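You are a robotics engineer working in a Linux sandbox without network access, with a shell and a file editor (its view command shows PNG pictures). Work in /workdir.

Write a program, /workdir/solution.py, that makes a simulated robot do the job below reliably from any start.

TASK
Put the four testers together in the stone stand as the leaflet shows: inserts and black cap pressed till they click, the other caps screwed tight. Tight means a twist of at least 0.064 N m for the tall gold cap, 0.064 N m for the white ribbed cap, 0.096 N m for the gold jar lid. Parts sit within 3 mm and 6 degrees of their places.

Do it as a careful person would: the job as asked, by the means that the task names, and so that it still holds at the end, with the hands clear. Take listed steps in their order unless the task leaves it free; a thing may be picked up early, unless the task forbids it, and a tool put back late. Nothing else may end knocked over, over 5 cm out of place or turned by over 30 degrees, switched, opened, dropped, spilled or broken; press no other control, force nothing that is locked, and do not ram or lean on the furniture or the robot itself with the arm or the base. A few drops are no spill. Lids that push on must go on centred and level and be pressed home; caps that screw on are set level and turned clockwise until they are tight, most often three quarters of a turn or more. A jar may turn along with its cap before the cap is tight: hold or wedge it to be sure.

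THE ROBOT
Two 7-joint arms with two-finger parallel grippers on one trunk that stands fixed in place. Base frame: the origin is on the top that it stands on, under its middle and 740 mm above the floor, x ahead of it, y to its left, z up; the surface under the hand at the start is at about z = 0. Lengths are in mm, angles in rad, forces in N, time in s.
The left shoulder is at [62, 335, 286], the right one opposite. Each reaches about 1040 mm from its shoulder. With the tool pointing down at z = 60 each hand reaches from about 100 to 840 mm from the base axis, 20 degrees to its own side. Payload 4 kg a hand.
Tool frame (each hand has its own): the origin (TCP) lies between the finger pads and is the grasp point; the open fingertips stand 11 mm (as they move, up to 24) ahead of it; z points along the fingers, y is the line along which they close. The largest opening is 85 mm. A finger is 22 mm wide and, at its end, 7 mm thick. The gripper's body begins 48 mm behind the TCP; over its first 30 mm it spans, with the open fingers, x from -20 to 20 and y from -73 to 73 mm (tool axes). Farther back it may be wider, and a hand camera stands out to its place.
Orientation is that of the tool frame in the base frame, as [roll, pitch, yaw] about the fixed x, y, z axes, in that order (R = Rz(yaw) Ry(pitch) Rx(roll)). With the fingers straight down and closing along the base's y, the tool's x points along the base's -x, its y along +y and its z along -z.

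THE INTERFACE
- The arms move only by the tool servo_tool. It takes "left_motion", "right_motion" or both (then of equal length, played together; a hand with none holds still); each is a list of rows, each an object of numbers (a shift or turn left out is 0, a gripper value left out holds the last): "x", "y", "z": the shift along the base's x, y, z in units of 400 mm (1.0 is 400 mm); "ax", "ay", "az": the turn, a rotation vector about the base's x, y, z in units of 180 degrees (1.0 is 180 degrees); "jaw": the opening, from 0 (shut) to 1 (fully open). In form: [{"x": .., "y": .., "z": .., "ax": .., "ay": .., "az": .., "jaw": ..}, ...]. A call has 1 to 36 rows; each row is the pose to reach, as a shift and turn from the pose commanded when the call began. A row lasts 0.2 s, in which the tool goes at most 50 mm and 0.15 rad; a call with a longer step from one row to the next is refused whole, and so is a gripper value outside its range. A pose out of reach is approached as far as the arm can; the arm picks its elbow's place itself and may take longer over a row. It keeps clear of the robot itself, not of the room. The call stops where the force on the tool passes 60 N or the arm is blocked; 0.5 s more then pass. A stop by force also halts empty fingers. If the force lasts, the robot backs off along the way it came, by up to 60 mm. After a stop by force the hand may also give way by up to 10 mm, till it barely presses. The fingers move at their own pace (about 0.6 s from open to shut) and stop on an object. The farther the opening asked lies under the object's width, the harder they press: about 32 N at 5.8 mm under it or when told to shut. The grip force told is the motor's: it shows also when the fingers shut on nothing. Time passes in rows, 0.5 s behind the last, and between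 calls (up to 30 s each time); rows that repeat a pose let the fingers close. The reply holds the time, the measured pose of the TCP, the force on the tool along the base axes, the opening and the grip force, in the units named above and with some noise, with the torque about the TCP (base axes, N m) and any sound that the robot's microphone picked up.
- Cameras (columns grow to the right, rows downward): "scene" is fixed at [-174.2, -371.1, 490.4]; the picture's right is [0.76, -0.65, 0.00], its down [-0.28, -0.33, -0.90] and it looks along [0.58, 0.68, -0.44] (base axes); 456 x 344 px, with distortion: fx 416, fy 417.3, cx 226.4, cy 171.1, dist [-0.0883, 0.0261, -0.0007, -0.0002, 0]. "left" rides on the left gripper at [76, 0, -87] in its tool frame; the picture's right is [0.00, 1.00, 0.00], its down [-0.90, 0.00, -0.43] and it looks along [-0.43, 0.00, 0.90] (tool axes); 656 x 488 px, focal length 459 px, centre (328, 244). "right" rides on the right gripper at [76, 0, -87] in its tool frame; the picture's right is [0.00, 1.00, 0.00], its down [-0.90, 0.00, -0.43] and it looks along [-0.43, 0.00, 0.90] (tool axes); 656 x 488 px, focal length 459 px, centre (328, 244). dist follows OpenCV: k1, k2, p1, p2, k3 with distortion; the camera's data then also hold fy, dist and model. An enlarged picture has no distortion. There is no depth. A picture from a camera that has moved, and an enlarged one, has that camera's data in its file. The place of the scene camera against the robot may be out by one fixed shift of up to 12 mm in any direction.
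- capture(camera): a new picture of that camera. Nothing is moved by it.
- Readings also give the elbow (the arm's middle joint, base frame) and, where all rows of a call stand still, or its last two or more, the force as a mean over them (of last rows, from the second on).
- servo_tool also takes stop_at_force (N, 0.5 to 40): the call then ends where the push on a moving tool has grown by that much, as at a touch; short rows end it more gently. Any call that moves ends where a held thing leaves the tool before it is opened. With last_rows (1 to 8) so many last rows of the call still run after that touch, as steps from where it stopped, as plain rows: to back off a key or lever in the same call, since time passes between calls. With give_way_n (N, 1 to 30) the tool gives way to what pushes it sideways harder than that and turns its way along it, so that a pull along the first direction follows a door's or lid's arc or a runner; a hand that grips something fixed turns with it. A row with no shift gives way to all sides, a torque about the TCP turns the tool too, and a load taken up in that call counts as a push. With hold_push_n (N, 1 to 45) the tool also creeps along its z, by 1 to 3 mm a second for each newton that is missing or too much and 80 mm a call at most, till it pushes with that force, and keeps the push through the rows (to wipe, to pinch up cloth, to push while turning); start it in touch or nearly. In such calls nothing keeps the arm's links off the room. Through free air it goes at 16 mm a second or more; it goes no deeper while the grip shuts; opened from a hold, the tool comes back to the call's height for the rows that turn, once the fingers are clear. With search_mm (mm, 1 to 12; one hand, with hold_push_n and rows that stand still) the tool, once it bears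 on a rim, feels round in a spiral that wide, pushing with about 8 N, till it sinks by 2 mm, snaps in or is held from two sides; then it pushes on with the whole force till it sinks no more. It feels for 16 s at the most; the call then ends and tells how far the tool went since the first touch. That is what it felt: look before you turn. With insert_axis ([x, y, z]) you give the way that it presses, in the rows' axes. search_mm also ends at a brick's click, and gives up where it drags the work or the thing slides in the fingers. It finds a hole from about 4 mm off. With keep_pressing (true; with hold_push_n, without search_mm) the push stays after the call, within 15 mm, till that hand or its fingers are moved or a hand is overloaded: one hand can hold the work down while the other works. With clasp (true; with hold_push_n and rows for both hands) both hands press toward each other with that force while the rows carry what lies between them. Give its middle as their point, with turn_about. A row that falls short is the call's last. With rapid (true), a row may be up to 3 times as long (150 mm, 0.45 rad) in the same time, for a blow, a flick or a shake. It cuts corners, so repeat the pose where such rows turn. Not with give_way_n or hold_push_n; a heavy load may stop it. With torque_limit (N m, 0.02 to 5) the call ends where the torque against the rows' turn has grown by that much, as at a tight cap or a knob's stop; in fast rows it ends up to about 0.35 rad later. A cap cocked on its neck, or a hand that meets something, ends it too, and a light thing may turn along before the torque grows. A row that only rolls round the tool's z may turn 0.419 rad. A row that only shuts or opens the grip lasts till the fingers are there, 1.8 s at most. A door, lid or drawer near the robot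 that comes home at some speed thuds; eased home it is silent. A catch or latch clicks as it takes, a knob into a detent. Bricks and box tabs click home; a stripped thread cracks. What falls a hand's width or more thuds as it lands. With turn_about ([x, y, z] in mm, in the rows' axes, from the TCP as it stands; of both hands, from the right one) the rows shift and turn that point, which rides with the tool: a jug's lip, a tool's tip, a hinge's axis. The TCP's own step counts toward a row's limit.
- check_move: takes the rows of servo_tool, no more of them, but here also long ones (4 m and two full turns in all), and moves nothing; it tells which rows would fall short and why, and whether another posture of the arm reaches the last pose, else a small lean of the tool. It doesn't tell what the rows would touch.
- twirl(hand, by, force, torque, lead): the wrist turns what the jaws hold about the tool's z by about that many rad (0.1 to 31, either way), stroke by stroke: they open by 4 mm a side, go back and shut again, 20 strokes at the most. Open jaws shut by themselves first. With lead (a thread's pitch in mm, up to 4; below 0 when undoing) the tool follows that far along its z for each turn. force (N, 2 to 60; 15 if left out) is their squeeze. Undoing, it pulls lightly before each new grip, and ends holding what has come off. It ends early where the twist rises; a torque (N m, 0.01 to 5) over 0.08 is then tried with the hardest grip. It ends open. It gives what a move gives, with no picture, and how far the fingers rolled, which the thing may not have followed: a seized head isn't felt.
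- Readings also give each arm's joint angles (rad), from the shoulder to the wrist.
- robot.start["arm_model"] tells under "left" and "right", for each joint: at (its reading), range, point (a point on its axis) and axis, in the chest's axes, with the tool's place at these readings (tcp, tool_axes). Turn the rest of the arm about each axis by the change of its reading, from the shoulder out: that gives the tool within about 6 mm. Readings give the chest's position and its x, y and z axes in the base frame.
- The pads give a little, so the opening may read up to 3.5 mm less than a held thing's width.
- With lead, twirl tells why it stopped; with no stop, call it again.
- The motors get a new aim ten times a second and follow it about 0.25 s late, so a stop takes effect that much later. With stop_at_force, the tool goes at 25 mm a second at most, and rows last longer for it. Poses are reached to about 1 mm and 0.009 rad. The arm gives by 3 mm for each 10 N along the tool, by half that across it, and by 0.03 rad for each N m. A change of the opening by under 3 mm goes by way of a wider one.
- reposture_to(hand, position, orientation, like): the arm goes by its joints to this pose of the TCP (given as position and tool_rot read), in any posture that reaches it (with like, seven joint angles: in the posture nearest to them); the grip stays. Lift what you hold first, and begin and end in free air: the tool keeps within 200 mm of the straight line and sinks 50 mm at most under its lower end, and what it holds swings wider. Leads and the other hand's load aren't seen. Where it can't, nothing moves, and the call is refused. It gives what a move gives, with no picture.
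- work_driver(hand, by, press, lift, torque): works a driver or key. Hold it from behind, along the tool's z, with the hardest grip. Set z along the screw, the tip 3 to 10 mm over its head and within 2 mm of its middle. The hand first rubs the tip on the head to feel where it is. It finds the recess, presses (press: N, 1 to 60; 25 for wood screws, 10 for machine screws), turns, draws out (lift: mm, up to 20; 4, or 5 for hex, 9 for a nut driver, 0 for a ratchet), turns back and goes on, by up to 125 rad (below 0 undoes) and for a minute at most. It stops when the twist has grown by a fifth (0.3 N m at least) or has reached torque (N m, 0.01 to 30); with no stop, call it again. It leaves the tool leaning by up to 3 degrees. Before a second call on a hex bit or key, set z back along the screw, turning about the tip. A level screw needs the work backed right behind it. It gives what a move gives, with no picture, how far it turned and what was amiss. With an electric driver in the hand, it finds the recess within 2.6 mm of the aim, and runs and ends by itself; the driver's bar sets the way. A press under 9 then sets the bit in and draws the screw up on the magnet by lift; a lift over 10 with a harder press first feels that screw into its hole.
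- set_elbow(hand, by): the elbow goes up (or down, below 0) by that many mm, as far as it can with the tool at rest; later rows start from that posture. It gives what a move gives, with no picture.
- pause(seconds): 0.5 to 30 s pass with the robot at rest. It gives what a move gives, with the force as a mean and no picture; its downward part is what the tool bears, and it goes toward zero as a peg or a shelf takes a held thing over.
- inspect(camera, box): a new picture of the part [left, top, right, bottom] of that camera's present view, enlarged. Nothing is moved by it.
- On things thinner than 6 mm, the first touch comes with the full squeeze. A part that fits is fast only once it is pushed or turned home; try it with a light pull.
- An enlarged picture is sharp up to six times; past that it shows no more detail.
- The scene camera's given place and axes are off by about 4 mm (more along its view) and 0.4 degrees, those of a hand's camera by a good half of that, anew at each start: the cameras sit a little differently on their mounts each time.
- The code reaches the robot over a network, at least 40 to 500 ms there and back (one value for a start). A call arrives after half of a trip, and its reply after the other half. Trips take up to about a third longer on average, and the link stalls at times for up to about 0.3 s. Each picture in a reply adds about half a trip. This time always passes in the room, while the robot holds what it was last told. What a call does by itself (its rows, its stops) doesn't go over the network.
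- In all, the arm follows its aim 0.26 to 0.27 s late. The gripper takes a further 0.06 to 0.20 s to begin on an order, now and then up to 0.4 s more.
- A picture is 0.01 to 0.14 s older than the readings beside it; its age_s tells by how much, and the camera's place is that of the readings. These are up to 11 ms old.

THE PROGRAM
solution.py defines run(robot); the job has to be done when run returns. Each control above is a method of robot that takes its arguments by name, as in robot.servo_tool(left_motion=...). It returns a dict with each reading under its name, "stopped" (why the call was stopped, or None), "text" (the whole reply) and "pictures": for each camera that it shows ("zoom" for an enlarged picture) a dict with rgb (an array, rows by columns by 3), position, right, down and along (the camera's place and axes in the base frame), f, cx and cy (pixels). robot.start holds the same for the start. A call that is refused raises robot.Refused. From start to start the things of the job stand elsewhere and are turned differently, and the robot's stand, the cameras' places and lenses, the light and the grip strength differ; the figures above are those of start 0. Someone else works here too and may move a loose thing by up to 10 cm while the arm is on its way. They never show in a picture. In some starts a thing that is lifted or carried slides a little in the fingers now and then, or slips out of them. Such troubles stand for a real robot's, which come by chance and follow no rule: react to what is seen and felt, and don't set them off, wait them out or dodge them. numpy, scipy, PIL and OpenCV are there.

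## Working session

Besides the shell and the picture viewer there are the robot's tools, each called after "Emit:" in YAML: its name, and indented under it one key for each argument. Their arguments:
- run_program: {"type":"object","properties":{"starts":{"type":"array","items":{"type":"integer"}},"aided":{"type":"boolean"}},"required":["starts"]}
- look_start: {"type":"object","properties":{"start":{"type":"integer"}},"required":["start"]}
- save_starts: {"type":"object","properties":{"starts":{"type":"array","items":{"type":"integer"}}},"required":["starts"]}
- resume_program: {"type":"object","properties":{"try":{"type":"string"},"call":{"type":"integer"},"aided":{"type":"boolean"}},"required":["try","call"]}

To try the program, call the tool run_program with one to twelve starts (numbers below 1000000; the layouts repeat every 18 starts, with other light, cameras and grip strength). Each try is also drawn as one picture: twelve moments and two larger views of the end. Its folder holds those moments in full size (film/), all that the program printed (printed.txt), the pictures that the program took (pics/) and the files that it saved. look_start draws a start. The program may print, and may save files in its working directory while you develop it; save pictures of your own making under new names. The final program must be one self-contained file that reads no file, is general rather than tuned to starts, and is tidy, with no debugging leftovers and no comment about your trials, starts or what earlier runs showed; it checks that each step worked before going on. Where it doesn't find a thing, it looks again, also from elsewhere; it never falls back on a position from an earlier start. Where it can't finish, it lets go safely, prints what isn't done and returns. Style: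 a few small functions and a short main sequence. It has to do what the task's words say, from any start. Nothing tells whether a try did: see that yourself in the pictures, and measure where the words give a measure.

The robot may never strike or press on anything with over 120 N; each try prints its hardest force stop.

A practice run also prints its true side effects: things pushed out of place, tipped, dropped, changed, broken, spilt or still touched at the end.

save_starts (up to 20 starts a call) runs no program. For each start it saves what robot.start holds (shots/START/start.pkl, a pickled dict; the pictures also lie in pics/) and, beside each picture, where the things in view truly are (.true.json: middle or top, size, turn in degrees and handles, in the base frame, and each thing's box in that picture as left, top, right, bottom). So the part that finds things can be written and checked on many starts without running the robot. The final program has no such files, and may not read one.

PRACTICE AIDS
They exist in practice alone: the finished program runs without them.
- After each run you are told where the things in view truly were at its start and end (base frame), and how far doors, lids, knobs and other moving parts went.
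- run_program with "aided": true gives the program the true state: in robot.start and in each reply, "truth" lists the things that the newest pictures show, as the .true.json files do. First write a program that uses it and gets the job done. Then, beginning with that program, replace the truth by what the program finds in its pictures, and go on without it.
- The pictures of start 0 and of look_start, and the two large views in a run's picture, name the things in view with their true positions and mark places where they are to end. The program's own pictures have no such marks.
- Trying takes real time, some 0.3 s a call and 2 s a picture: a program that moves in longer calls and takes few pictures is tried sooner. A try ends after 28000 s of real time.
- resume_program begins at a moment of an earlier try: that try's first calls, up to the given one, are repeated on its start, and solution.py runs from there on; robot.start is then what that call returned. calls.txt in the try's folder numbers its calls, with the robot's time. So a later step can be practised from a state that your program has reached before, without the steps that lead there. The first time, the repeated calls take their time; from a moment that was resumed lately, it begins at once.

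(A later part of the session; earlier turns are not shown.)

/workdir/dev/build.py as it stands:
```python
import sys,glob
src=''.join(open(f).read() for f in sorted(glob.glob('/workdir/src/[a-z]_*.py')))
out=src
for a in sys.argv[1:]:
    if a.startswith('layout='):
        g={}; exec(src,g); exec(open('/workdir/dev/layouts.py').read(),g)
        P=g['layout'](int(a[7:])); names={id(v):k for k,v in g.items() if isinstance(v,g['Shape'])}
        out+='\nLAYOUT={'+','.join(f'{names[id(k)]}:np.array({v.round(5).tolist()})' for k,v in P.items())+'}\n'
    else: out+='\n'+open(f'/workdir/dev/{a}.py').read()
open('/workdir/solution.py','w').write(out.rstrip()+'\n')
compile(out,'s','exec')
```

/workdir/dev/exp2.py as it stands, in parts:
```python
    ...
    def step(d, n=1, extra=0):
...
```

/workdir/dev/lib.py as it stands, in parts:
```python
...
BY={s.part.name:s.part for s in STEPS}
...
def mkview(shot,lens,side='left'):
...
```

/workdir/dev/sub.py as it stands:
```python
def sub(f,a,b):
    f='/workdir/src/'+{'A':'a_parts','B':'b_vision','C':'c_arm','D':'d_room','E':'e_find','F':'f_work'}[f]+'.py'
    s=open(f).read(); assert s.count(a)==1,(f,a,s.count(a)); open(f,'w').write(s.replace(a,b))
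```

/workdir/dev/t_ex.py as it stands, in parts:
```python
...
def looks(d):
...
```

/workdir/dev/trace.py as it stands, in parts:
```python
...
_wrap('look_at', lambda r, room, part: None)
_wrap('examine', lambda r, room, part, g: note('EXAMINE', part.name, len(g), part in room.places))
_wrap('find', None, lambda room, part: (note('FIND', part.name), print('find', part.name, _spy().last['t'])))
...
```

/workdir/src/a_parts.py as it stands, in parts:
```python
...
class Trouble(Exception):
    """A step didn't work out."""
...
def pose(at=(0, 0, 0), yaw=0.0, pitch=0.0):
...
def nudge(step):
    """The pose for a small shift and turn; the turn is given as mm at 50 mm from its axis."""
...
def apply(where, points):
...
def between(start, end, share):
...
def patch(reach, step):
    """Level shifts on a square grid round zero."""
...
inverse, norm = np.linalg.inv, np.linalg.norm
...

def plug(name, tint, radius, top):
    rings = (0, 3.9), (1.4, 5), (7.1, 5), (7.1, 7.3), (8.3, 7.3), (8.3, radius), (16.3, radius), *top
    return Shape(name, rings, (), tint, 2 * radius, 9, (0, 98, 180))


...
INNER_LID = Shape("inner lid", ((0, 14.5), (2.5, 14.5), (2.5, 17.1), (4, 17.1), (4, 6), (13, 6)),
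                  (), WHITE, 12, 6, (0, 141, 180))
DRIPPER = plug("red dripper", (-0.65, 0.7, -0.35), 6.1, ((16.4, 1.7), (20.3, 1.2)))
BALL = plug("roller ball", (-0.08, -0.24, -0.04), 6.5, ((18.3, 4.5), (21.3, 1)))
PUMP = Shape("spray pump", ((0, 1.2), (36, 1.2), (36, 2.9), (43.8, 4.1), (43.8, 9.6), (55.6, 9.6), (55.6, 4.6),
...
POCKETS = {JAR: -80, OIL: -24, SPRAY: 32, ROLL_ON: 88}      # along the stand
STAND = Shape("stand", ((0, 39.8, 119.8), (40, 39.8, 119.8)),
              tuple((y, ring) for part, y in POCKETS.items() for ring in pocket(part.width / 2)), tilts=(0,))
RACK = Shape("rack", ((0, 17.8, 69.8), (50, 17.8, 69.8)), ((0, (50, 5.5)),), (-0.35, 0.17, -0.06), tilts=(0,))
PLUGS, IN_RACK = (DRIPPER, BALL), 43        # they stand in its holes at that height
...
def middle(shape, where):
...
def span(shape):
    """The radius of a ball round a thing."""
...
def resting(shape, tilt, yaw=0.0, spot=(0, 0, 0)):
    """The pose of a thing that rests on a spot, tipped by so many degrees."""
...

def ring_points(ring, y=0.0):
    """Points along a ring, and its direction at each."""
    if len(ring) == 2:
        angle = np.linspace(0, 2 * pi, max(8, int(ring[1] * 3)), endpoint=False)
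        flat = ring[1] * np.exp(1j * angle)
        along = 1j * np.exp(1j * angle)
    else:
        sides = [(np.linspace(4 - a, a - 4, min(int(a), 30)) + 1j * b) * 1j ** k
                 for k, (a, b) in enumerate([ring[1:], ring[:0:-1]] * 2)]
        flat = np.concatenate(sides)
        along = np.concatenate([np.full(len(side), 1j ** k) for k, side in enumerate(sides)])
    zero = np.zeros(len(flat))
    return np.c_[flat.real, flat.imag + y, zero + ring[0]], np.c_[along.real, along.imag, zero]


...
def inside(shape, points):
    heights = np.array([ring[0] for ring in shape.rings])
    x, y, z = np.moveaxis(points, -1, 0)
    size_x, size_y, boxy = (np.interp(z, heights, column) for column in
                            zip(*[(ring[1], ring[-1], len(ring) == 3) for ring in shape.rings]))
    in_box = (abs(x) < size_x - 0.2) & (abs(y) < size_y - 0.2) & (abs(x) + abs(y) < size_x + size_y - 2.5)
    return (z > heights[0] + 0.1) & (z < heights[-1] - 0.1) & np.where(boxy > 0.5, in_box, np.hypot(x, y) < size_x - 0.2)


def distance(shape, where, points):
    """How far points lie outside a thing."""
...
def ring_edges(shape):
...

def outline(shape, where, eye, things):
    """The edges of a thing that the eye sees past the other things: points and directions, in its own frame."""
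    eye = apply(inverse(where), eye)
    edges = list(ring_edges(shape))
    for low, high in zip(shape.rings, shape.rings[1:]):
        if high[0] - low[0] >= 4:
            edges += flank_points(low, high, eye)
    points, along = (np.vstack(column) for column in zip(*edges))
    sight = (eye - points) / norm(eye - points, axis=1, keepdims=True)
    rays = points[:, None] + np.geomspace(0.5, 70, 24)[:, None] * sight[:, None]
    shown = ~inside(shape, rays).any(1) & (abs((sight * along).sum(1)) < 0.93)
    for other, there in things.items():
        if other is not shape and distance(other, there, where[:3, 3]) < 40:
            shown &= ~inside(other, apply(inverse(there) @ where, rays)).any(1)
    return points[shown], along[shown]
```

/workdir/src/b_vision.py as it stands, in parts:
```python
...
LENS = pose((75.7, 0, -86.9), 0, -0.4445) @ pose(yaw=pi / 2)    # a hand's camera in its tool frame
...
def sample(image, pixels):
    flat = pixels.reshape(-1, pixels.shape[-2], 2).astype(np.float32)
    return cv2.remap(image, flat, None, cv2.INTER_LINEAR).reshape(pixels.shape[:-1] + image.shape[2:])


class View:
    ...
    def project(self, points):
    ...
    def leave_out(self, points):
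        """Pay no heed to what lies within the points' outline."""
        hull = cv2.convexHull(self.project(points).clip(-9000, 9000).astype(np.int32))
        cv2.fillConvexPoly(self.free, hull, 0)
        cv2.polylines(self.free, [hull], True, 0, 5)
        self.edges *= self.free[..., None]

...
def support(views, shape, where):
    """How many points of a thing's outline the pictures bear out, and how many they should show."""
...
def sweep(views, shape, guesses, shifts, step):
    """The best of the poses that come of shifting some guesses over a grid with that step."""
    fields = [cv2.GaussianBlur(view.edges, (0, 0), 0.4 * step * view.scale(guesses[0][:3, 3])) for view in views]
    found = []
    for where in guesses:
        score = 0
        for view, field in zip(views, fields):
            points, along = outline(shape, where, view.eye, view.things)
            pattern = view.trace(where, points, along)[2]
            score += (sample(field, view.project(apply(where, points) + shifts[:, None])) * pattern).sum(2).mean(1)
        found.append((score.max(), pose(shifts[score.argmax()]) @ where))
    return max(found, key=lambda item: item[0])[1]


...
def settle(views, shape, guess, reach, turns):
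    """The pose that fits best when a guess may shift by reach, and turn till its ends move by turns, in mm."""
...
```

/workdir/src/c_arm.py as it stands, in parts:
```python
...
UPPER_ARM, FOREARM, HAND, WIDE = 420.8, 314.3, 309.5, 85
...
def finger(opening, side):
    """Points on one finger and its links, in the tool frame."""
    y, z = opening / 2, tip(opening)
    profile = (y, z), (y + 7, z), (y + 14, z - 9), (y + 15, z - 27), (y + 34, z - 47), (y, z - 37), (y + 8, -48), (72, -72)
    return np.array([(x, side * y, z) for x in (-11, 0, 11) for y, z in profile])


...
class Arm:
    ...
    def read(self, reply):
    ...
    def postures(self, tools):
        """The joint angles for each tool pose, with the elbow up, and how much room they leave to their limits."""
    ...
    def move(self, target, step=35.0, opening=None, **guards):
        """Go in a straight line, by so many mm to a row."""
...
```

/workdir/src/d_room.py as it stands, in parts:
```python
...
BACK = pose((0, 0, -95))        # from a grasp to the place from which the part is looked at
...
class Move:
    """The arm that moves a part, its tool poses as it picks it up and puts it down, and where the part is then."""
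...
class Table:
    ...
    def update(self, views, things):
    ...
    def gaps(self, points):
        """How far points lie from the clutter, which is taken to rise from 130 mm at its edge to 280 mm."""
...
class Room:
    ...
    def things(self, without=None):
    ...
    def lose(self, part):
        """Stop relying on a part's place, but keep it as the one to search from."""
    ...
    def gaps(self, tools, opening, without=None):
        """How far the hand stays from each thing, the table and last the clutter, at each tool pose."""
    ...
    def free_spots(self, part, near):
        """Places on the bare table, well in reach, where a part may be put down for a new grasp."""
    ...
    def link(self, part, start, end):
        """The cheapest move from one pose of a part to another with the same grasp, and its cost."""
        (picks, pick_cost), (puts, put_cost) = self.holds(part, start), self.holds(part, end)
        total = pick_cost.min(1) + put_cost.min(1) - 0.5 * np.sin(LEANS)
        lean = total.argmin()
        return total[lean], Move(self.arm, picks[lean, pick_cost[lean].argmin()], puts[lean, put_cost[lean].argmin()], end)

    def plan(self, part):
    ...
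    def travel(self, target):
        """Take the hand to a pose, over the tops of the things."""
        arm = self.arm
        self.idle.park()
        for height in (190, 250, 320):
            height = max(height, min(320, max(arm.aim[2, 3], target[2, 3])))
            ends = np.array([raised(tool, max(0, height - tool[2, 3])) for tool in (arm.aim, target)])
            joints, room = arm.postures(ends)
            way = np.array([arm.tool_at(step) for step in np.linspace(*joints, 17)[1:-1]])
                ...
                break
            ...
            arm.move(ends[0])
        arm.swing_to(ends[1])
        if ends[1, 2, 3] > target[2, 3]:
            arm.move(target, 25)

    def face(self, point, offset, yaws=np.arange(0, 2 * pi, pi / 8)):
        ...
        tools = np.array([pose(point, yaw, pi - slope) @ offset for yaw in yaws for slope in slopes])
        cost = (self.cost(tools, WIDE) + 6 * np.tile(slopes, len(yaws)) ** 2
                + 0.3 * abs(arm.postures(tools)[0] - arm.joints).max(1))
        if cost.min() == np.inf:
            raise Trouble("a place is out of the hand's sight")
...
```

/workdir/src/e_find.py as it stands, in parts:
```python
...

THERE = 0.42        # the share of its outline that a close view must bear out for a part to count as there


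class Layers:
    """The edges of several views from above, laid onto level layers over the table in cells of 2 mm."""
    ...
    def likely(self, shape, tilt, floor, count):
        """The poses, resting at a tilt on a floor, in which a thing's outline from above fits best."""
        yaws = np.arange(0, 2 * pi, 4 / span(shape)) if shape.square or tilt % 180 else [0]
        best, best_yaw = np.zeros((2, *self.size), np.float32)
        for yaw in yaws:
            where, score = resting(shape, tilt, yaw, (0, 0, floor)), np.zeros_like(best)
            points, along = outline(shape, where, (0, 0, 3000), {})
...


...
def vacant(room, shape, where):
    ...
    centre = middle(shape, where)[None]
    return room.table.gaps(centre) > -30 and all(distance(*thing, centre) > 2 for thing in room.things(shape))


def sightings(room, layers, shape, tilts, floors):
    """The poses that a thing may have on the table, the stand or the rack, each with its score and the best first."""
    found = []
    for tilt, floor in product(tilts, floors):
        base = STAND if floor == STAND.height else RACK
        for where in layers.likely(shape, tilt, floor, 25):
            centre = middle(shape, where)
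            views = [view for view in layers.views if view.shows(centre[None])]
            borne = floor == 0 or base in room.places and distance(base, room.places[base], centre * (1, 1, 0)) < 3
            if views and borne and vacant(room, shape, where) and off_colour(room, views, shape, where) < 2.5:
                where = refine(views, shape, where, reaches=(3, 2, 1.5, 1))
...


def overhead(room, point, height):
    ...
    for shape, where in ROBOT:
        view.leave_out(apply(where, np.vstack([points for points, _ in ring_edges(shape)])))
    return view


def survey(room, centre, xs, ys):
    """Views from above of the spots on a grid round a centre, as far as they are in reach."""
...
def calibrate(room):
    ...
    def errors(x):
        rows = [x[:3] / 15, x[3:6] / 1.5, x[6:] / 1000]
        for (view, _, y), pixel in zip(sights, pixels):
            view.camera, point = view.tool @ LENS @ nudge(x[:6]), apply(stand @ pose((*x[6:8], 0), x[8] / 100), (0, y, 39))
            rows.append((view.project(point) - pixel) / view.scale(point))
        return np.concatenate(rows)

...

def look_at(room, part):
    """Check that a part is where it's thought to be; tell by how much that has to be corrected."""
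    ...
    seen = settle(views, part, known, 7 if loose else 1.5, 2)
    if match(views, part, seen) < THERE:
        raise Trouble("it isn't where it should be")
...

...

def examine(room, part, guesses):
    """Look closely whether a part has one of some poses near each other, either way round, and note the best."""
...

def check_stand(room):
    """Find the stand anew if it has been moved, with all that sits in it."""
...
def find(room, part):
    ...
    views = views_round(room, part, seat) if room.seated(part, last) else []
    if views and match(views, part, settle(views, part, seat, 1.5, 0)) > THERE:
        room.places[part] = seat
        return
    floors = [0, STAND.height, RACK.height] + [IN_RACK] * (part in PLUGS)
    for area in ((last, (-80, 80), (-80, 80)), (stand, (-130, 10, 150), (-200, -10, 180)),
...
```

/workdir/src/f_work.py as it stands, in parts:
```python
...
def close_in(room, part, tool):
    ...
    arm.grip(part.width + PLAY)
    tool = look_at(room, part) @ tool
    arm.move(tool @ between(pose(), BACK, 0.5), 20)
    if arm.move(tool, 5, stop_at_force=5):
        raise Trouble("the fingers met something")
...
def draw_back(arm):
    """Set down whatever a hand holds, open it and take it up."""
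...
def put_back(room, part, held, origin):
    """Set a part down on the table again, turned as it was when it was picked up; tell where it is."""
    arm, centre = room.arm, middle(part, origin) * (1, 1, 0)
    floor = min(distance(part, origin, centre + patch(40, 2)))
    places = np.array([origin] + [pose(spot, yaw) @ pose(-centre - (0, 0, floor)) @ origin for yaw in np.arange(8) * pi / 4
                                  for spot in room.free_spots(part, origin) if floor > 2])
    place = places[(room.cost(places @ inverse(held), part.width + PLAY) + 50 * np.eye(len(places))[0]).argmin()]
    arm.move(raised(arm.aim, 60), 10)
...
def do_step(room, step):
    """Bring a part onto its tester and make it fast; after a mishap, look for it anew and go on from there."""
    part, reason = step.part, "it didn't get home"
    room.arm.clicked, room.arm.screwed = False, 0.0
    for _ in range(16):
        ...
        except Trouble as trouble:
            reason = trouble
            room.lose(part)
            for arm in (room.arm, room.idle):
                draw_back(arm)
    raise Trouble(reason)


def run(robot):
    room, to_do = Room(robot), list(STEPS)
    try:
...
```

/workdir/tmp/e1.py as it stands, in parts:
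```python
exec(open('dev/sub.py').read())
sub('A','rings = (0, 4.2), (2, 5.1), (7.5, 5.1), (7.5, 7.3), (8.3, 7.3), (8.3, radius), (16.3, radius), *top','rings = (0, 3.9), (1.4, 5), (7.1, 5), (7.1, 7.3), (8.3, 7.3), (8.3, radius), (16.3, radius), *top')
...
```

```bash
cd /workdir; cat > tmp/e2.py <<'E'
exec(open('dev/sub.py').read())
sub('A','def plug(name, tint, radius, top):','def plug(name, tint, radius, top, lying):')
sub('A','2 * radius, 9, (0, 98, 180))','2 * radius, 9, (0, lying, 180))')
sub('A','((16.4, 1.7), (20.3, 1.2)))','((16.4, 1.7), (20.3, 1.2)), 100)')
sub('A','((18.3, 4.5), (21.3, 1)))','((18.3, 4.5), (21.3, 1)), 96)')
sub('A','''def ring_points(ring, y=0.0):''','''def headings(shape, tilt, step):
    """The turns round the vertical that matter to a resting thing, so close that its ends move by step mm."""
    return np.arange(0, 2 * pi, step / span(shape)) if shape.square or tilt % 180 else [0]


def ring_points(ring, y=0.0):''')
sub('A','''def outline(shape, where, eye, things):''','''def hull(shape, where):
    return apply(where, np.vstack([points for points, _ in ring_edges(shape)]))


def footing(shape, where):
    """The spot under a thing's middle on which it rests."""
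    return np.r_[middle(shape, where)[:2], hull(shape, where)[:, 2].min()]


def outline(shape, where, eye, things):''')
sub('B','''        hull = cv2.convexHull(self.project(points).clip(-9000, 9000).astype(np.int32))
        cv2.fillConvexPoly(self.free, hull, 0)
        cv2.polylines(self.free, [hull], True, 0, 5)''','''        border = cv2.convexHull(self.project(points).clip(-9000, 9000).astype(np.int32))
        cv2.fillConvexPoly(self.free, border, 0)
        cv2.polylines(self.free, [border], True, 0, 5)''')
sub('E','''        yaws = np.arange(0, 2 * pi, 4 / span(shape)) if shape.square or tilt % 180 else [0]
''','')
sub('E','        for yaw in yaws:\n            where, score','        for yaw in headings(shape, tilt, 4):\n            where, score')
sub('E','view.leave_out(apply(where, np.vstack([points for points, _ in ring_edges(shape)])))','view.leave_out(hull(shape, where))')
sub('E','''    return room.table.gaps(centre) > -30 and all(distance(*thing, centre) > 2 for thing in room.things(shape))''',
'''    return (room.table.gaps(centre) > -span(shape) - 8
            and all(distance(*thing, centre) > 2 for thing in room.things(shape)))''')
s=open('src/e_find.py').read()
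a=s.index('def examine'); b=s.index('def check_stand')
s=s[:a]+'''def examine(room, part, guess):
    """Look closely whether a part rests near a place in any way, and note the pose that fits best."""
    views, spot, fits = views_round(room, part, guess), footing(part, guess), []
    for tilt in part.tilts if views else ():
        guesses = [resting(part, tilt, yaw, spot) for yaw in headings(part, tilt, 2.5)]
        fits.append(settle(views, part, sweep(views, part, guesses, patch(4 + span(part) / 3, 1.25), 1.25), 1.5, 2))
    best = max(fits, key=lambda fit: np.dot(support(views, part, fit), (1, -0.35)), default=None)
    if fits and match(views, part, best) > THERE:
        room.places[part] = best


'''+s[b:]
a=s.index('    floors = [0, STAND.height')
s=s[:a]+'''    floors, tried = [0, STAND.height, RACK.height] + [IN_RACK] * (part in PLUGS), []
    for area in ((last, (-80, 80), (-80, 80)), (stand, (-130, 10, 150), (-200, -10, 180)),
                 (stand, (-170, 20, 210), (-400, -230, -60, 110, 280))):
        views, most = survey(room, *area), len(tried) + 4
        room.table.update(views, room.things())
        for score, _, where in sightings(room, Layers(views), part, part.tilts, floors):
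            spot = footing(part, where) * (1, 1, 4)
            if score > 0.12 and len(tried) < most and all(norm(spot - other) > 10 for other in tried):
                tried.append(spot)
                examine(room, part, where)
                if part in room.places:
                    return
    raise Trouble("it's nowhere to be seen")
'''
open('src/e_find.py','w').write(s)
sub('D','''        if ends[1, 2, 3] > target[2, 3]:
            arm.move(target, 25)
''','''        guard = {"stop_at_force": 5} if self.gaps(target[None], WIDE).min() < 10 else {}
        if ends[1, 2, 3] > target[2, 3] and arm.move(target, 25, **guard):
            raise Trouble("the hand met something")
''')
sub('D','''        cost = (self.cost(tools, WIDE) + 6 * np.tile(slopes, len(yaws)) ** 2
                + 0.3 * abs(arm.postures(tools)[0] - arm.joints).max(1))
''','''        cost = 6 * np.tile(slopes, len(yaws)) ** 2 + 0.3 * abs(arm.postures(tools)[0] - arm.joints).max(1)
        cost = self.cost(tools, WIDE, None, np.where(self.gaps(tools, WIDE)[-1] > 0, cost, np.inf))
''')
sub('F','''    tool = look_at(room, part) @ tool
    arm.move(tool @ between(pose(), BACK, 0.5), 20)
    if arm.move(tool, 5, stop_at_force=5):''','''    if arm.move(look_at(room, part) @ tool, 5, stop_at_force=5):''')
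sub('F','''    arm, centre = room.arm, middle(part, origin) * (1, 1, 0)
    floor = min(distance(part, origin, centre + patch(40, 2)))
    places = np.array([origin] + [pose(spot, yaw) @ pose(-centre - (0, 0, floor)) @ origin for yaw in np.arange(8) * pi / 4
                                  for spot in room.free_spots(part, origin) if floor > 2])
''','''    arm, foot = room.arm, footing(part, origin)
    places = np.array([origin] + [pose(spot, yaw) @ pose(-foot) @ origin for yaw in np.arange(8) * pi / 4
                                  for spot in room.free_spots(part, origin) if foot[2] > 2])
''')
sub('F','''    part, reason = step.part, "it didn't get home"
''','''    part, troubles = step.part, []
''')
sub('F','''            reason = trouble
            room.lose(part)
            for arm in (room.arm, room.idle):
                draw_back(arm)
    raise Trouble(reason)
''','''            room.lose(part)
            for arm in (room.arm, room.idle):
                draw_back(arm)
            troubles.append(str(trouble))
            if troubles.count(str(trouble)) > 3:
                raise
    raise Trouble("it didn't get home")
''')
E
python tmp/e2.py; sed -i "s/note('EXAMINE', part.name, len(g), part in room.places)/note('EXAMINE', part.name, _brief(part, g), part in room.places)/" dev/trace.py; python dev/names.py; cat > dev/t_ex4.py <<'E'
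exec(open('/workdir/dev/t_ex.py').read().split("if __name__")[0])
class R: pass
for d in sorted(glob.glob('runs/01[56]_start*')):
    L=list(looks(d))
    for (k,shot,part,t,tr),(k2,shot2,part2,t2,tr2) in zip(L,L[1:]):
        if part is part2 and k2-k<=5 and np.allclose(t[2],t2[2]) and tr and not (part is INNER_LID and k>400):
            views=[mkview(s,t[3],t[4]) for s in (shot,shot2)]
            r=R(); r.places={ {**BY,'stand':STAND,'rack':RACK}[n]:w for n,w in t[5].items() if n!=part.name}
            for v in views: v.things=r.places
            views_round=lambda *a: views
            ms=[]; _mm=match
            def match(*a): ms.append(_mm(*a)); return ms[-1]
            t0=time.time(); examine(r,part,t[2]); match=_mm
            w=r.places.get(part); off=norm(middle(part,t[2])-tr['centre'])
            if off<25 or w is not None or ms[-1]>0.3: print(d[-2:],k,part.name,f'guess off {off:.0f} m={ms[-1]:.2f}', None if w is None else (round(norm(middle(part,w)-tr['centre']),1),round(np.degrees(np.arccos(w[2,2].clip(-1,1))))),tr['tilt'],f'{time.time()-t0:.1f}s')
E
export OMP_NUM_THREADS=1; python dev/t_ex4.py
```

```text
unused {'run'}
long 219 121 return (z > heights[0] + 0.1) & (z < heights[-1] - 0.1) & np
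long 419 123 profile = (y, z), (y + 7, z), (y + 14, z - 9), (y + 15, z - 
long 699 123 return total[lean], Move(self.arm, picks[lean, pick_cost[lea
long 866 123 view.camera, point = view.tool @ LENS @ nudge(x[:6]), apply(
1171 lines
46 79 cream jar guess off 1 m=0.65 (np.float64(0.9), 0) 0 18.2s
46 132 oil bottle guess off 0 m=0.51 (np.float64(0.1), 90) 90 10.5s
46 204 spray bottle guess off 1 m=0.55 (np.float64(0.3), 90) 90 12.8s
46 362 inner lid guess off 1 m=0.62 (np.float64(0.7), 0) 0 1.5s
46 414 red dripper guess off 1 m=0.73 (np.float64(0.8), 180) 180 0.9s
46 718 spray pump guess off 1 m=0.69 (np.float64(0.6), 90) 90 3.5s
46 741 spray pump guess off 0 m=0.08 None 0 4.0s
46 780 roller ball guess off 8 m=0.34 None 0 0.9s
46 823 roller ball guess off 8 m=0.34 None 0 0.9s
46 863 roller ball guess off 8 m=0.34 None 0 0.9s
46 900 gold jar lid guess off 1 m=0.76 (np.float64(0.6), 0) 0 2.3s
46 923 gold jar lid guess off 1 m=0.81 (np.float64(0.5), 0) 0 2.9s
46 981 white ribbed cap guess off 1 m=0.45 (np.float64(0.5), 90) 90 1.2s
46 1004 white ribbed cap guess off 1 m=0.78 (np.float64(0.9), 0) 0 1.7s
46 1060 black cap guess off 2 m=0.66 (np.float64(1.2), 90) 90 1.7s
46 1114 tall gold cap guess off 1 m=0.66 (np.float64(1.3), 180) 180 1.2s
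46 1158 tall gold cap guess off 1 m=0.64 (np.float64(0.4), 180) 180 1.2s
46 1199 tall gold cap guess off 1 m=0.76 (np.float64(1.0), 0) 0 1.6s
47 80 cream jar guess off 10 m=0.70 (np.float64(0.2), 90) 90 17.9s
47 88 cream jar guess off 3 m=0.68 (np.float64(0.2), 90) 90 16.6s
47 125 cream jar guess off 0 m=0.63 (np.float64(0.2), 90) 90 15.3s
47 199 oil bottle guess off 0 m=0.54 (np.float64(0.2), 90) 90 10.9s
47 271 spray bottle guess off 0 m=0.62 (np.float64(0.7), 90) 90 12.2s
47 342 roll-on bottle guess off 0 m=0.52 (np.float64(0.8), 90) 90 10.3s
47 496 red dripper guess off 7 m=0.40 None 0 0.9s
47 571 red dripper guess off 7 m=0.44 (np.float64(7.2), 0) 0 0.9s
47 593 red dripper guess off 7 m=0.42 None 0 0.9s
47 615 red dripper guess off 7 m=0.41 None 0 0.9s
47 638 red dripper guess off 7 m=0.45 (np.float64(7.2), 0) 0 0.9s
47 671 red dripper guess off 5 m=0.32 None 35 1.0s
47 770 spray pump guess off 1 m=0.69 (np.float64(1.0), 90) 90 3.6s
47 807 spray pump guess off 1 m=0.71 (np.float64(0.9), 90) 90 4.3sTraceback (most recent call last):
  File "/workdir/dev/t_ex4.py", line 13, in <module>
    t0=time.time(); examine(r,part,t[2]); match=_mm
                    ~~~~~~~^^^^^^^^^^^^^
  File "<string>", line 948, in examine
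  File "<string>", line 357, in sweep
  File "<string>", line 272, in sample
ValueError: cannot reshape array of size 0 into shape (0,2)
```

```bash
cd /workdir; cat > tmp/e3.py <<'E'
exec(open('dev/sub.py').read())
sub('B','''    flat = pixels.reshape(-1, pixels.shape[-2], 2).astype(np.float32)
    return cv2.remap(image, flat, None, cv2.INTER_LINEAR).reshape(pixels.shape[:-1] + image.shape[2:])
''','''    shape = pixels.shape[:-1] + image.shape[2:]
    if not pixels.size:
        return np.zeros(shape)
    flat = pixels.reshape(-1, pixels.shape[-2], 2).astype(np.float32)
    return cv2.remap(image, flat, None, cv2.INTER_LINEAR).reshape(shape)
''')
sub('B','''            score += (sample(field, view.project(apply(where, points) + shifts[:, None])) * pattern).sum(2).mean(1)
''','''            edges = sample(field, view.project(apply(where, points) + shifts[:, None]))
            score += (edges * pattern).sum((1, 2)) / max(len(points), 20)
''')
sub('E','''def sightings(room, layers, shape, tilts, floors):
    """The poses that a thing may have on the table, the stand or the rack, each with its score and the best first."""
    found = []
    for tilt, floor in product(tilts, floors):
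        base = STAND if floor == STAND.height else RACK
''','''def floors_at(room, shape, point):
    """The heights at which a thing can rest under a point."""
    for base in (STAND, RACK):
        if base in room.places and distance(base, room.places[base], point * (1, 1, 0)) < 3 and shape is not base:
            return [base.height] + [IN_RACK] * (base is RACK and shape in PLUGS)
    return [0]


def sightings(room, layers, shape, tilts, floors):
    """The poses that a thing may have on the table, the stand or the rack, each with its score and the best first."""
    found = []
    for tilt, floor in product(tilts, floors):
''')
sub('E','''            borne = floor == 0 or base in room.places and distance(base, room.places[base], centre * (1, 1, 0)) < 3
''','''            borne = floor in floors_at(room, shape, centre)
''')
sub('E','''    views, spot, fits = views_round(room, part, guess), footing(part, guess), []
    for tilt in part.tilts if views else ():
        guesses = [resting(part, tilt, yaw, spot) for yaw in headings(part, tilt, 2.5)]
''','''    views, centre, fits = views_round(room, part, guess), middle(part, guess), []
    for tilt, floor in product(part.tilts, floors_at(room, part, centre)) if views else ():
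        guesses = [resting(part, tilt, yaw, (*centre[:2], floor)) for yaw in headings(part, tilt, 3.5)]
''')
sub('E','''            spot = footing(part, where) * (1, 1, 4)
''','''            spot = middle(part, where)[:2]
''')
sub('A','''    return np.arange(0, 2 * pi, step / span(shape)) if shape.square or tilt % 180 else [0]
''','''    if tilt % 180:
        return np.arange(0, 2 * pi, step / span(shape))
    return np.arange(0, pi / 2 if shape in POCKETS else 2 * pi, step / span(shape)) if shape.square else [0]
''')
E
python tmp/e3.py; sed -i 's/if part is part2 and/if (part in PLUGS or part is JAR or part is PUMP) and part is part2 and/' dev/t_ex4.py; export OMP_NUM_THREADS=1; python dev/t_ex4.py | sed 's/np.float64//'
```

```text
46 79 cream jar guess off 1 m=0.65 ((0.9), 0) 0 5.3s
46 414 red dripper guess off 1 m=0.73 ((0.8), 180) 180 0.8s
46 718 spray pump guess off 1 m=0.69 ((0.6), 90) 90 2.9s
46 741 spray pump guess off 0 m=0.15 None 0 2.2s
46 780 roller ball guess off 8 m=0.53 ((1.1), 0) 0 1.5s
46 823 roller ball guess off 8 m=0.64 ((0.9), 0) 0 1.4s
46 863 roller ball guess off 8 m=0.49 ((0.9), 0) 0 1.5s
47 80 cream jar guess off 10 m=0.70 ((0.2), 90) 90 5.3s
47 88 cream jar guess off 3 m=0.68 ((0.2), 90) 90 4.8s
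47 125 cream jar guess off 0 m=0.63 ((0.2), 90) 90 5.5s
47 496 red dripper guess off 7 m=0.82 ((0.6), 0) 0 1.6s
47 571 red dripper guess off 7 m=0.85 ((0.4), 0) 0 1.5s
47 593 red dripper guess off 7 m=0.80 ((0.7), 0) 0 1.6s
47 615 red dripper guess off 7 m=0.69 ((0.7), 0) 0 1.5s
47 638 red dripper guess off 7 m=0.58 ((0.7), 0) 0 1.5s
47 671 red dripper guess off 5 m=0.20 None 35 0.8s
47 770 spray pump guess off 1 m=0.69 ((1.0), 90) 90 2.5s
47 807 spray pump guess off 1 m=0.71 ((0.9), 90) 90 2.2s
47 850 spray pump guess off 1 m=0.22 None 0 2.2s
47 894 roller ball guess off 10 m=0.60 ((0.7), 96) 96 0.7s
47 902 roller ball guess off 4 m=0.45 ((0.4), 96) 96 0.7s
48 239 red dripper guess off 3 m=0.44 ((0.4), 100) 100 0.7s
48 266 red dripper guess off 3 m=0.54 ((0.5), 100) 100 1.0s
48 348 roller ball guess off 3 m=0.58 ((0.6), 96) 96 0.8s
48 385 roller ball guess off 4 m=0.52 ((0.3), 96) 96 0.8s
49 82 cream jar guess off 1 m=0.59 ((0.8), 0) 0 5.4s
49 554 red dripper guess off 3 m=0.61 ((0.1), 100) 100 0.8s
49 583 red dripper guess off 3 m=0.63 ((0.2), 100) 100 0.8s
49 625 red dripper guess off 4 m=0.60 ((0.2), 100) 100 0.8s
49 674 roller ball guess off 5 m=0.53 ((0.4), 96) 96 0.7s
49 703 roller ball guess off 2 m=0.47 ((0.5), 96) 96 0.7s
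49 758 roller ball guess off 4 m=0.51 ((1.6), 96) 96 0.7s
50 244 red dripper guess off 4 m=0.58 ((0.2), 100) 100 0.7s
50 273 red dripper guess off 3 m=0.53 ((0.4), 100) 100 0.7s
50 315 red dripper guess off 3 m=0.47 ((0.6), 100) 100 0.7s
50 357 roller ball guess off 3 m=0.46 ((0.7), 96) 95 0.8s
50 410 roller ball guess off 4 m=0.51 ((0.6), 96) 95 0.8s
50 491 roller ball guess off 4 m=0.48 ((0.5), 96) 95 0.7s
```

```bash
cd /workdir; cat > dev/t_false.py <<'E'
exec(open('/workdir/dev/t_ex.py').read().split("if __name__")[0])
rng=np.random.default_rng(0); res={}; tru={}
for d in sorted(glob.glob('runs/01[456]_start*')):
    for k,shot,part,t,tr in looks(d):
        if not tr or norm(middle(part,t[2])-tr['centre'])>2.5: continue
        v=mkview(shot,t[3],t[4]); v.things={ {**BY,'stand':STAND,'rack':RACK}[n]:w for n,w in t[5].items()}
        if abs(np.degrees(np.arccos(t[2][2,2].clip(-1,1)))-tr['tilt'])<10 and part not in PLUGS or tr['tilt']<5 and t[2][2,2]>.99:
            tru.setdefault(part.name,[]).append(match([v],part,settle([v],part,t[2],3,2)))
        if rng.random()<.5:
            a=rng.uniform(0,7); g=pose(rng.uniform(12,25)*np.array([np.cos(a),np.sin(a),0]))@t[2]
            s=settle([v],part,g,7,2)
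            if norm(middle(part,s)-tr['centre'])>3: res.setdefault(part.name,[]).append(match([v],part,s))
for k in res: print(f'{k:18}',len(res[k]),'false',np.sort(res[k])[-4:].round(2),len(tru[k]),'true',np.sort(tru[k])[:5].round(2))
E
export OMP_NUM_THREADS=1; python dev/t_false.py
```

```text
cream jar          15 false [0.33 0.35 0.38 0.42] 36 true [0.58 0.69 0.69 0.72 0.72]
spray bottle       11 false [0.19 0.22 0.25 0.4 ] 22 true [0.59 0.59 0.6  0.6  0.62]
roll-on bottle     13 false [0.19 0.33 0.46 0.54] 29 true [0.45 0.46 0.47 0.5  0.52]
inner lid          41 false [0.32 0.43 0.43 0.45] 71 true [0.48 0.66 0.68 0.7  0.71]
red dripper        21 false [0.18 0.19 0.21 0.26] 15 true [0.78 0.8  0.84 0.85 0.85]
spray pump         15 false [0.27 0.29 0.31 0.38] 39 true [0.6  0.62 0.63 0.64 0.65]
roller ball        26 false [0.18 0.21 0.22 0.31] 15 true [0.71 0.73 0.76 0.77 0.78]
gold jar lid       11 false [0.21 0.3  0.33 0.35] 26 true [0.85 0.85 0.85 0.86 0.87]
white ribbed cap   17 false [0.19 0.22 0.26 0.3 ] 30 true [0.66 0.66 0.75 0.77 0.78]
black cap          11 false [0.15 0.16 0.2  0.24] 21 true [0.46 0.77 0.81 0.83 0.84]
tall gold cap      14 false [0.23 0.37 0.5  0.84] 26 true [0.74 0.77 0.8  0.81 0.83]
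oil bottle         15 false [0.2  0.22 0.24 0.42] 31 true [0.52 0.56 0.56 0.57 0.59]
```

```bash
cd /workdir; cat > tmp/e4.py <<'E'
exec(open('dev/sub.py').read())
sub('E','''THERE = 0.42        # the share of its outline that a close view must bear out for a part to count as there


''','')
sub('E','''def look_at(room, part):''','''def there(views, part, where):
    """Whether close views bear out enough of a part's outline; many of a plug's edges are faint."""
    return match(views, part, where) > (0.34 if part in PLUGS else 0.42)


def look_at(room, part):''')
sub('E','if match(views, part, seen) < THERE:','if not there(views, part, seen):')
sub('E','if fits and match(views, part, best) > THERE:','if fits and there(views, part, best):')
sub('E','if views and match(views, part, settle(views, part, seat, 1.5, 0)) > THERE:','if views and there(views, part, settle(views, part, seat, 1.5, 0)):')
sub('A','''    return (z > heights[0] + 0.1) & (z < heights[-1] - 0.1) & np.where(boxy > 0.5, in_box, np.hypot(x, y) < size_x - 0.2)
''','''    in_ring = np.hypot(x, y) < size_x - 0.2
    return (z > heights[0] + 0.1) & (z < heights[-1] - 0.1) & np.where(boxy > 0.5, in_box, in_ring)
''')
sub('C','''    profile = (y, z), (y + 7, z), (y + 14, z - 9), (y + 15, z - 27), (y + 34, z - 47), (y, z - 37), (y + 8, -48), (72, -72)
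''','''    profile = ((y, z), (y + 7, z), (y + 14, z - 9), (y + 15, z - 27), (y + 34, z - 47), (y, z - 37),
               (y + 8, -48), (72, -72))
''')
sub('D','''        return total[lean], Move(self.arm, picks[lean, pick_cost[lean].argmin()], puts[lean, put_cost[lean].argmin()], end)
''','''        pick, put = picks[lean, pick_cost[lean].argmin()], puts[lean, put_cost[lean].argmin()]
        return total[lean], Move(self.arm, pick, put, end)
''')
sub('E','''        rows = [x[:3] / 15, x[3:6] / 1.5, x[6:] / 1000]
        for (view, _, y), pixel in zip(sights, pixels):
            view.camera, point = view.tool @ LENS @ nudge(x[:6]), apply(stand @ pose((*x[6:8], 0), x[8] / 100), (0, y, 39))
''','''        rows, moved = [x[:3] / 15, x[3:6] / 1.5, x[6:] / 1000], stand @ pose((*x[6:8], 0), x[8] / 100)
        for (view, _, y), pixel in zip(sights, pixels):
            view.camera, point = view.tool @ LENS @ nudge(x[:6]), apply(moved, (0, y, 39))
''')
E
python tmp/e4.py; python dev/names.py; sed -i '1s/.*/DROPS = {DRIPPER: 1, BALL: 1}/' dev/drop.py; python dev/build.py hook trace drop; head -3 src/e_find.py
```

```text
unused {'run'}
1189 lines
# ---------------------------------------------------------------- finding things

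class Layers:
```

Emit:
run_program:
  starts: [48,49,50]
  aided: true

```text
start 48: the program ran to its end; ended at 729 s after 371 calls; force stops 0; side effects: none; picture: runs/017_start48/film.png
truly, at the start (base frame, mm): square roll-on bottle middle [420.0, 50.0, 32.0], turned -169.0 degrees; square spray bottle middle [361.0, 45.0, 34.0], turned -64.0 degrees; square oil bottle middle [480.0, 407.0, 26.0], turned -28.0 degrees; square cream jar middle [103.0, 113.0, 19.0], turned -73.0 degrees; roller ball middle [401.0, 213.0, 54.0], turned -90.0 degrees; tall gold cap middle [103.0, 248.0, 15.0], turned -30.0 degrees; spray pump middle [345.0, -40.0, 10.0], turned 137.0 degrees; black spray cap middle [182.0, -100.0, 16.0], turned 42.0 degrees; red dripper middle [401.0, 117.0, 53.0], turned -90.0 degrees; white ribbed cap middle [462.0, 281.0, 14.0], turned 150.0 degrees; inner lid middle [431.0, -97.0, 7.0], turned 85.0 degrees; gold jar lid middle [251.0, -62.0, 11.0], turned -150.0 degrees; tester leaflet middle [645.0, 141.0, 133.0], turned -91.0 degrees; brush cup middle [266.0, -180.0, 50.0], turned -85.0 degrees; teal t-shirt middle [445.0, 604.0, 18.0]; yellow basket middle [436.0, 605.0, 23.0], turned 90.0 degrees
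truly, at the end (base frame, mm): square roll-on bottle middle [276.0, 218.0, 56.0], turned 0.0 degrees; square spray bottle middle [361.0, 45.0, 34.0], turned -64.0 degrees; square oil bottle middle [276.0, 106.0, 50.0], turned 0.0 degrees; square cream jar middle [103.0, 113.0, 19.0], turned -73.0 degrees; roller ball middle [471.0, 363.0, 7.0], turned 5.0 degrees; tall gold cap middle [103.0, 248.0, 15.0], turned -30.0 degrees; spray pump middle [345.0, -40.0, 10.0], turned 137.0 degrees; black spray cap middle [182.0, -100.0, 16.0], turned 42.0 degrees; red dripper middle [400.0, 77.0, 7.0], turned 109.0 degrees; white ribbed cap middle [462.0, 281.0, 14.0], turned 150.0 degrees; inner lid middle [431.0, -97.0, 7.0], turned 85.0 degrees; gold jar lid middle [251.0, -62.0, 11.0], turned -150.0 degrees; right post wall middle [278.0, -385.0, 90.0], turned -90.0 degrees; left post wall middle [278.0, -349.0, 90.0], turned -90.0 degrees; sloping side wall middle [278.0, -304.0, 52.0], turned -90.0 degrees
find red dripper 195.7
FAILED red dripper it's nowhere to be seen
find roller ball 338.4
put back roller ball 495.3
find roller ball 509.1
put back roller ball 565.4
find roller ball 579.4
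put back roller ball 637.4
find roller ball 651.0
put back roller ball 709.9
FAILED roller ball reposture_to was refused: it found no way there; nothing moved
The four testers are together.

start 49: the program ran to its end; ended at 952 s after 398 calls; force stops 0; side effects: none; picture: runs/017_start49/film.png
truly, at the start (base frame, mm): square roll-on bottle middle [233.0, 459.0, 32.0], turned 6.0 degrees; square spray bottle middle [316.0, 399.0, 34.0], turned 38.0 degrees; square oil bottle middle [367.0, 431.0, 26.0], turned -95.0 degrees; square cream jar middle [116.0, 216.0, 19.0], turned 57.0 degrees; roller ball middle [401.0, 313.0, 54.0], turned -90.0 degrees; tall gold cap middle [408.0, 60.0, 15.0], turned 149.0 degrees; spray pump middle [110.0, 104.0, 10.0], turned -133.0 degrees; black spray cap middle [496.0, 187.0, 16.0], turned -40.0 degrees; red dripper middle [401.0, 217.0, 53.0], turned -90.0 degrees; white ribbed cap middle [175.0, 333.0, 14.0], turned -159.0 degrees; inner lid middle [190.0, 121.0, 7.0], turned 67.0 degrees; gold jar lid middle [367.0, -18.0, 11.0], turned 51.0 degrees; teal t-shirt middle [445.0, 704.0, 18.0]; yellow basket middle [436.0, 705.0, 23.0], turned 90.0 degrees; tester leaflet middle [636.0, 245.0, 133.0], turned -87.0 degrees; pocket divider middle [446.0, -160.0, 42.0], turned 90.0 degrees
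truly, at the end (base frame, mm): square roll-on bottle middle [276.0, 319.0, 56.0], turned 0.0 degrees; square spray bottle middle [316.0, 399.0, 34.0], turned 38.0 degrees; square oil bottle middle [276.0, 206.0, 50.0], turned -90.0 degrees; square cream jar middle [116.0, 216.0, 19.0], turned 57.0 degrees; roller ball middle [372.0, 319.0, 7.0], turned 157.0 degrees; tall gold cap middle [408.0, 60.0, 15.0], turned 149.0 degrees; spray pump middle [110.0, 104.0, 10.0], turned -133.0 degrees; black spray cap middle [496.0, 187.0, 16.0], turned -40.0 degrees; red dripper middle [373.0, 217.0, 7.0], turned -131.0 degrees; white ribbed cap middle [175.0, 333.0, 14.0], turned -159.0 degrees; inner lid middle [190.0, 121.0, 7.0], turned 67.0 degrees; gold jar lid middle [367.0, -18.0, 11.0], turned 51.0 degrees; right post wall middle [278.0, -285.0, 90.0], turned -90.0 degrees
find red dripper 218.5
put back red dripper 292.7
put back red dripper 349.9
find red dripper 404.9
find red dripper 466.0
find red dripper 523.8
find red dripper 582.1
FAILED red dripper there is no room for the hand
find roller ball 664.2
find roller ball 720.1
find roller ball 777.2
find roller ball 833.6
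find roller ball 891.4
FAILED roller ball there is no room for the hand
The four testers are together.

start 50: the program ran to its end; ended at 1232 s after 547 calls; force stops 0; side effects: none; picture: runs/017_start50/film.png
truly, at the start (base frame, mm): square roll-on bottle middle [171.0, 379.0, 32.0], turned 24.0 degrees; square spray bottle middle [281.0, 355.0, 34.0], turned 10.0 degrees; square oil bottle middle [422.0, 66.0, 26.0], turned -55.0 degrees; square cream jar middle [377.0, 395.0, 19.0], turned 23.0 degrees; roller ball middle [401.0, 263.0, 54.0], turned -90.0 degrees; tall gold cap middle [123.0, 41.0, 15.0], turned -99.0 degrees; spray pump middle [468.0, 253.0, 10.0], turned -176.0 degrees; black spray cap middle [201.0, 272.0, 16.0], turned 30.0 degrees; red dripper middle [401.0, 167.0, 53.0], turned -90.0 degrees; white ribbed cap middle [122.0, 132.0, 14.0], turned 145.0 degrees; inner lid middle [241.0, -58.0, 7.0], turned 26.0 degrees; gold jar lid middle [101.0, 207.0, 11.0], turned -31.0 degrees; teal t-shirt middle [445.0, 654.0, 18.0]; brush cup middle [266.0, -130.0, 50.0], turned -85.0 degrees; yellow basket middle [436.0, 655.0, 23.0], turned 90.0 degrees; pocket divider middle [446.0, -210.0, 42.0], turned 90.0 degrees
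truly, at the end (base frame, mm): square roll-on bottle middle [276.0, 269.0, 56.0], turned 0.0 degrees; square spray bottle middle [281.0, 355.0, 34.0], turned 10.0 degrees; square oil bottle middle [276.0, 156.0, 50.0], turned 0.0 degrees; square cream jar middle [377.0, 395.0, 19.0], turned 23.0 degrees; roller ball middle [276.0, 269.0, 91.0], turned 145.0 degrees; tall gold cap middle [123.0, 41.0, 15.0], turned -99.0 degrees; spray pump middle [468.0, 253.0, 10.0], turned -176.0 degrees; black spray cap middle [201.0, 272.0, 16.0], turned 30.0 degrees; red dripper middle [522.0, 118.0, 10.0], turned -100.0 degrees; white ribbed cap middle [122.0, 132.0, 14.0], turned 145.0 degrees; inner lid middle [241.0, -58.0, 7.0], turned 26.0 degrees; gold jar lid middle [101.0, 207.0, 11.0], turned -31.0 degrees; right post wall middle [278.0, -335.0, 90.0], turned -90.0 degrees; left post wall middle [278.0, -298.0, 90.0], turned -90.0 degrees
put back roll-on bottle 169.3
find red dripper 233.0
put back red dripper 305.0
find red dripper 326.5
put back red dripper 407.2
find red dripper 429.5
put back red dripper 504.1
find red dripper 526.4
put back red dripper 605.2
FAILED red dripper reposture_to was refused: it found no way there; nothing moved
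find roller ball 653.7
put back roller ball 760.3
find roller ball 776.3
put back roller ball 839.4
find roller ball 854.8
put back roller ball 1015.9
find roller ball 1028.9
put back roller ball 1123.2
put back roller ball 1171.6
The four testers are together.
```

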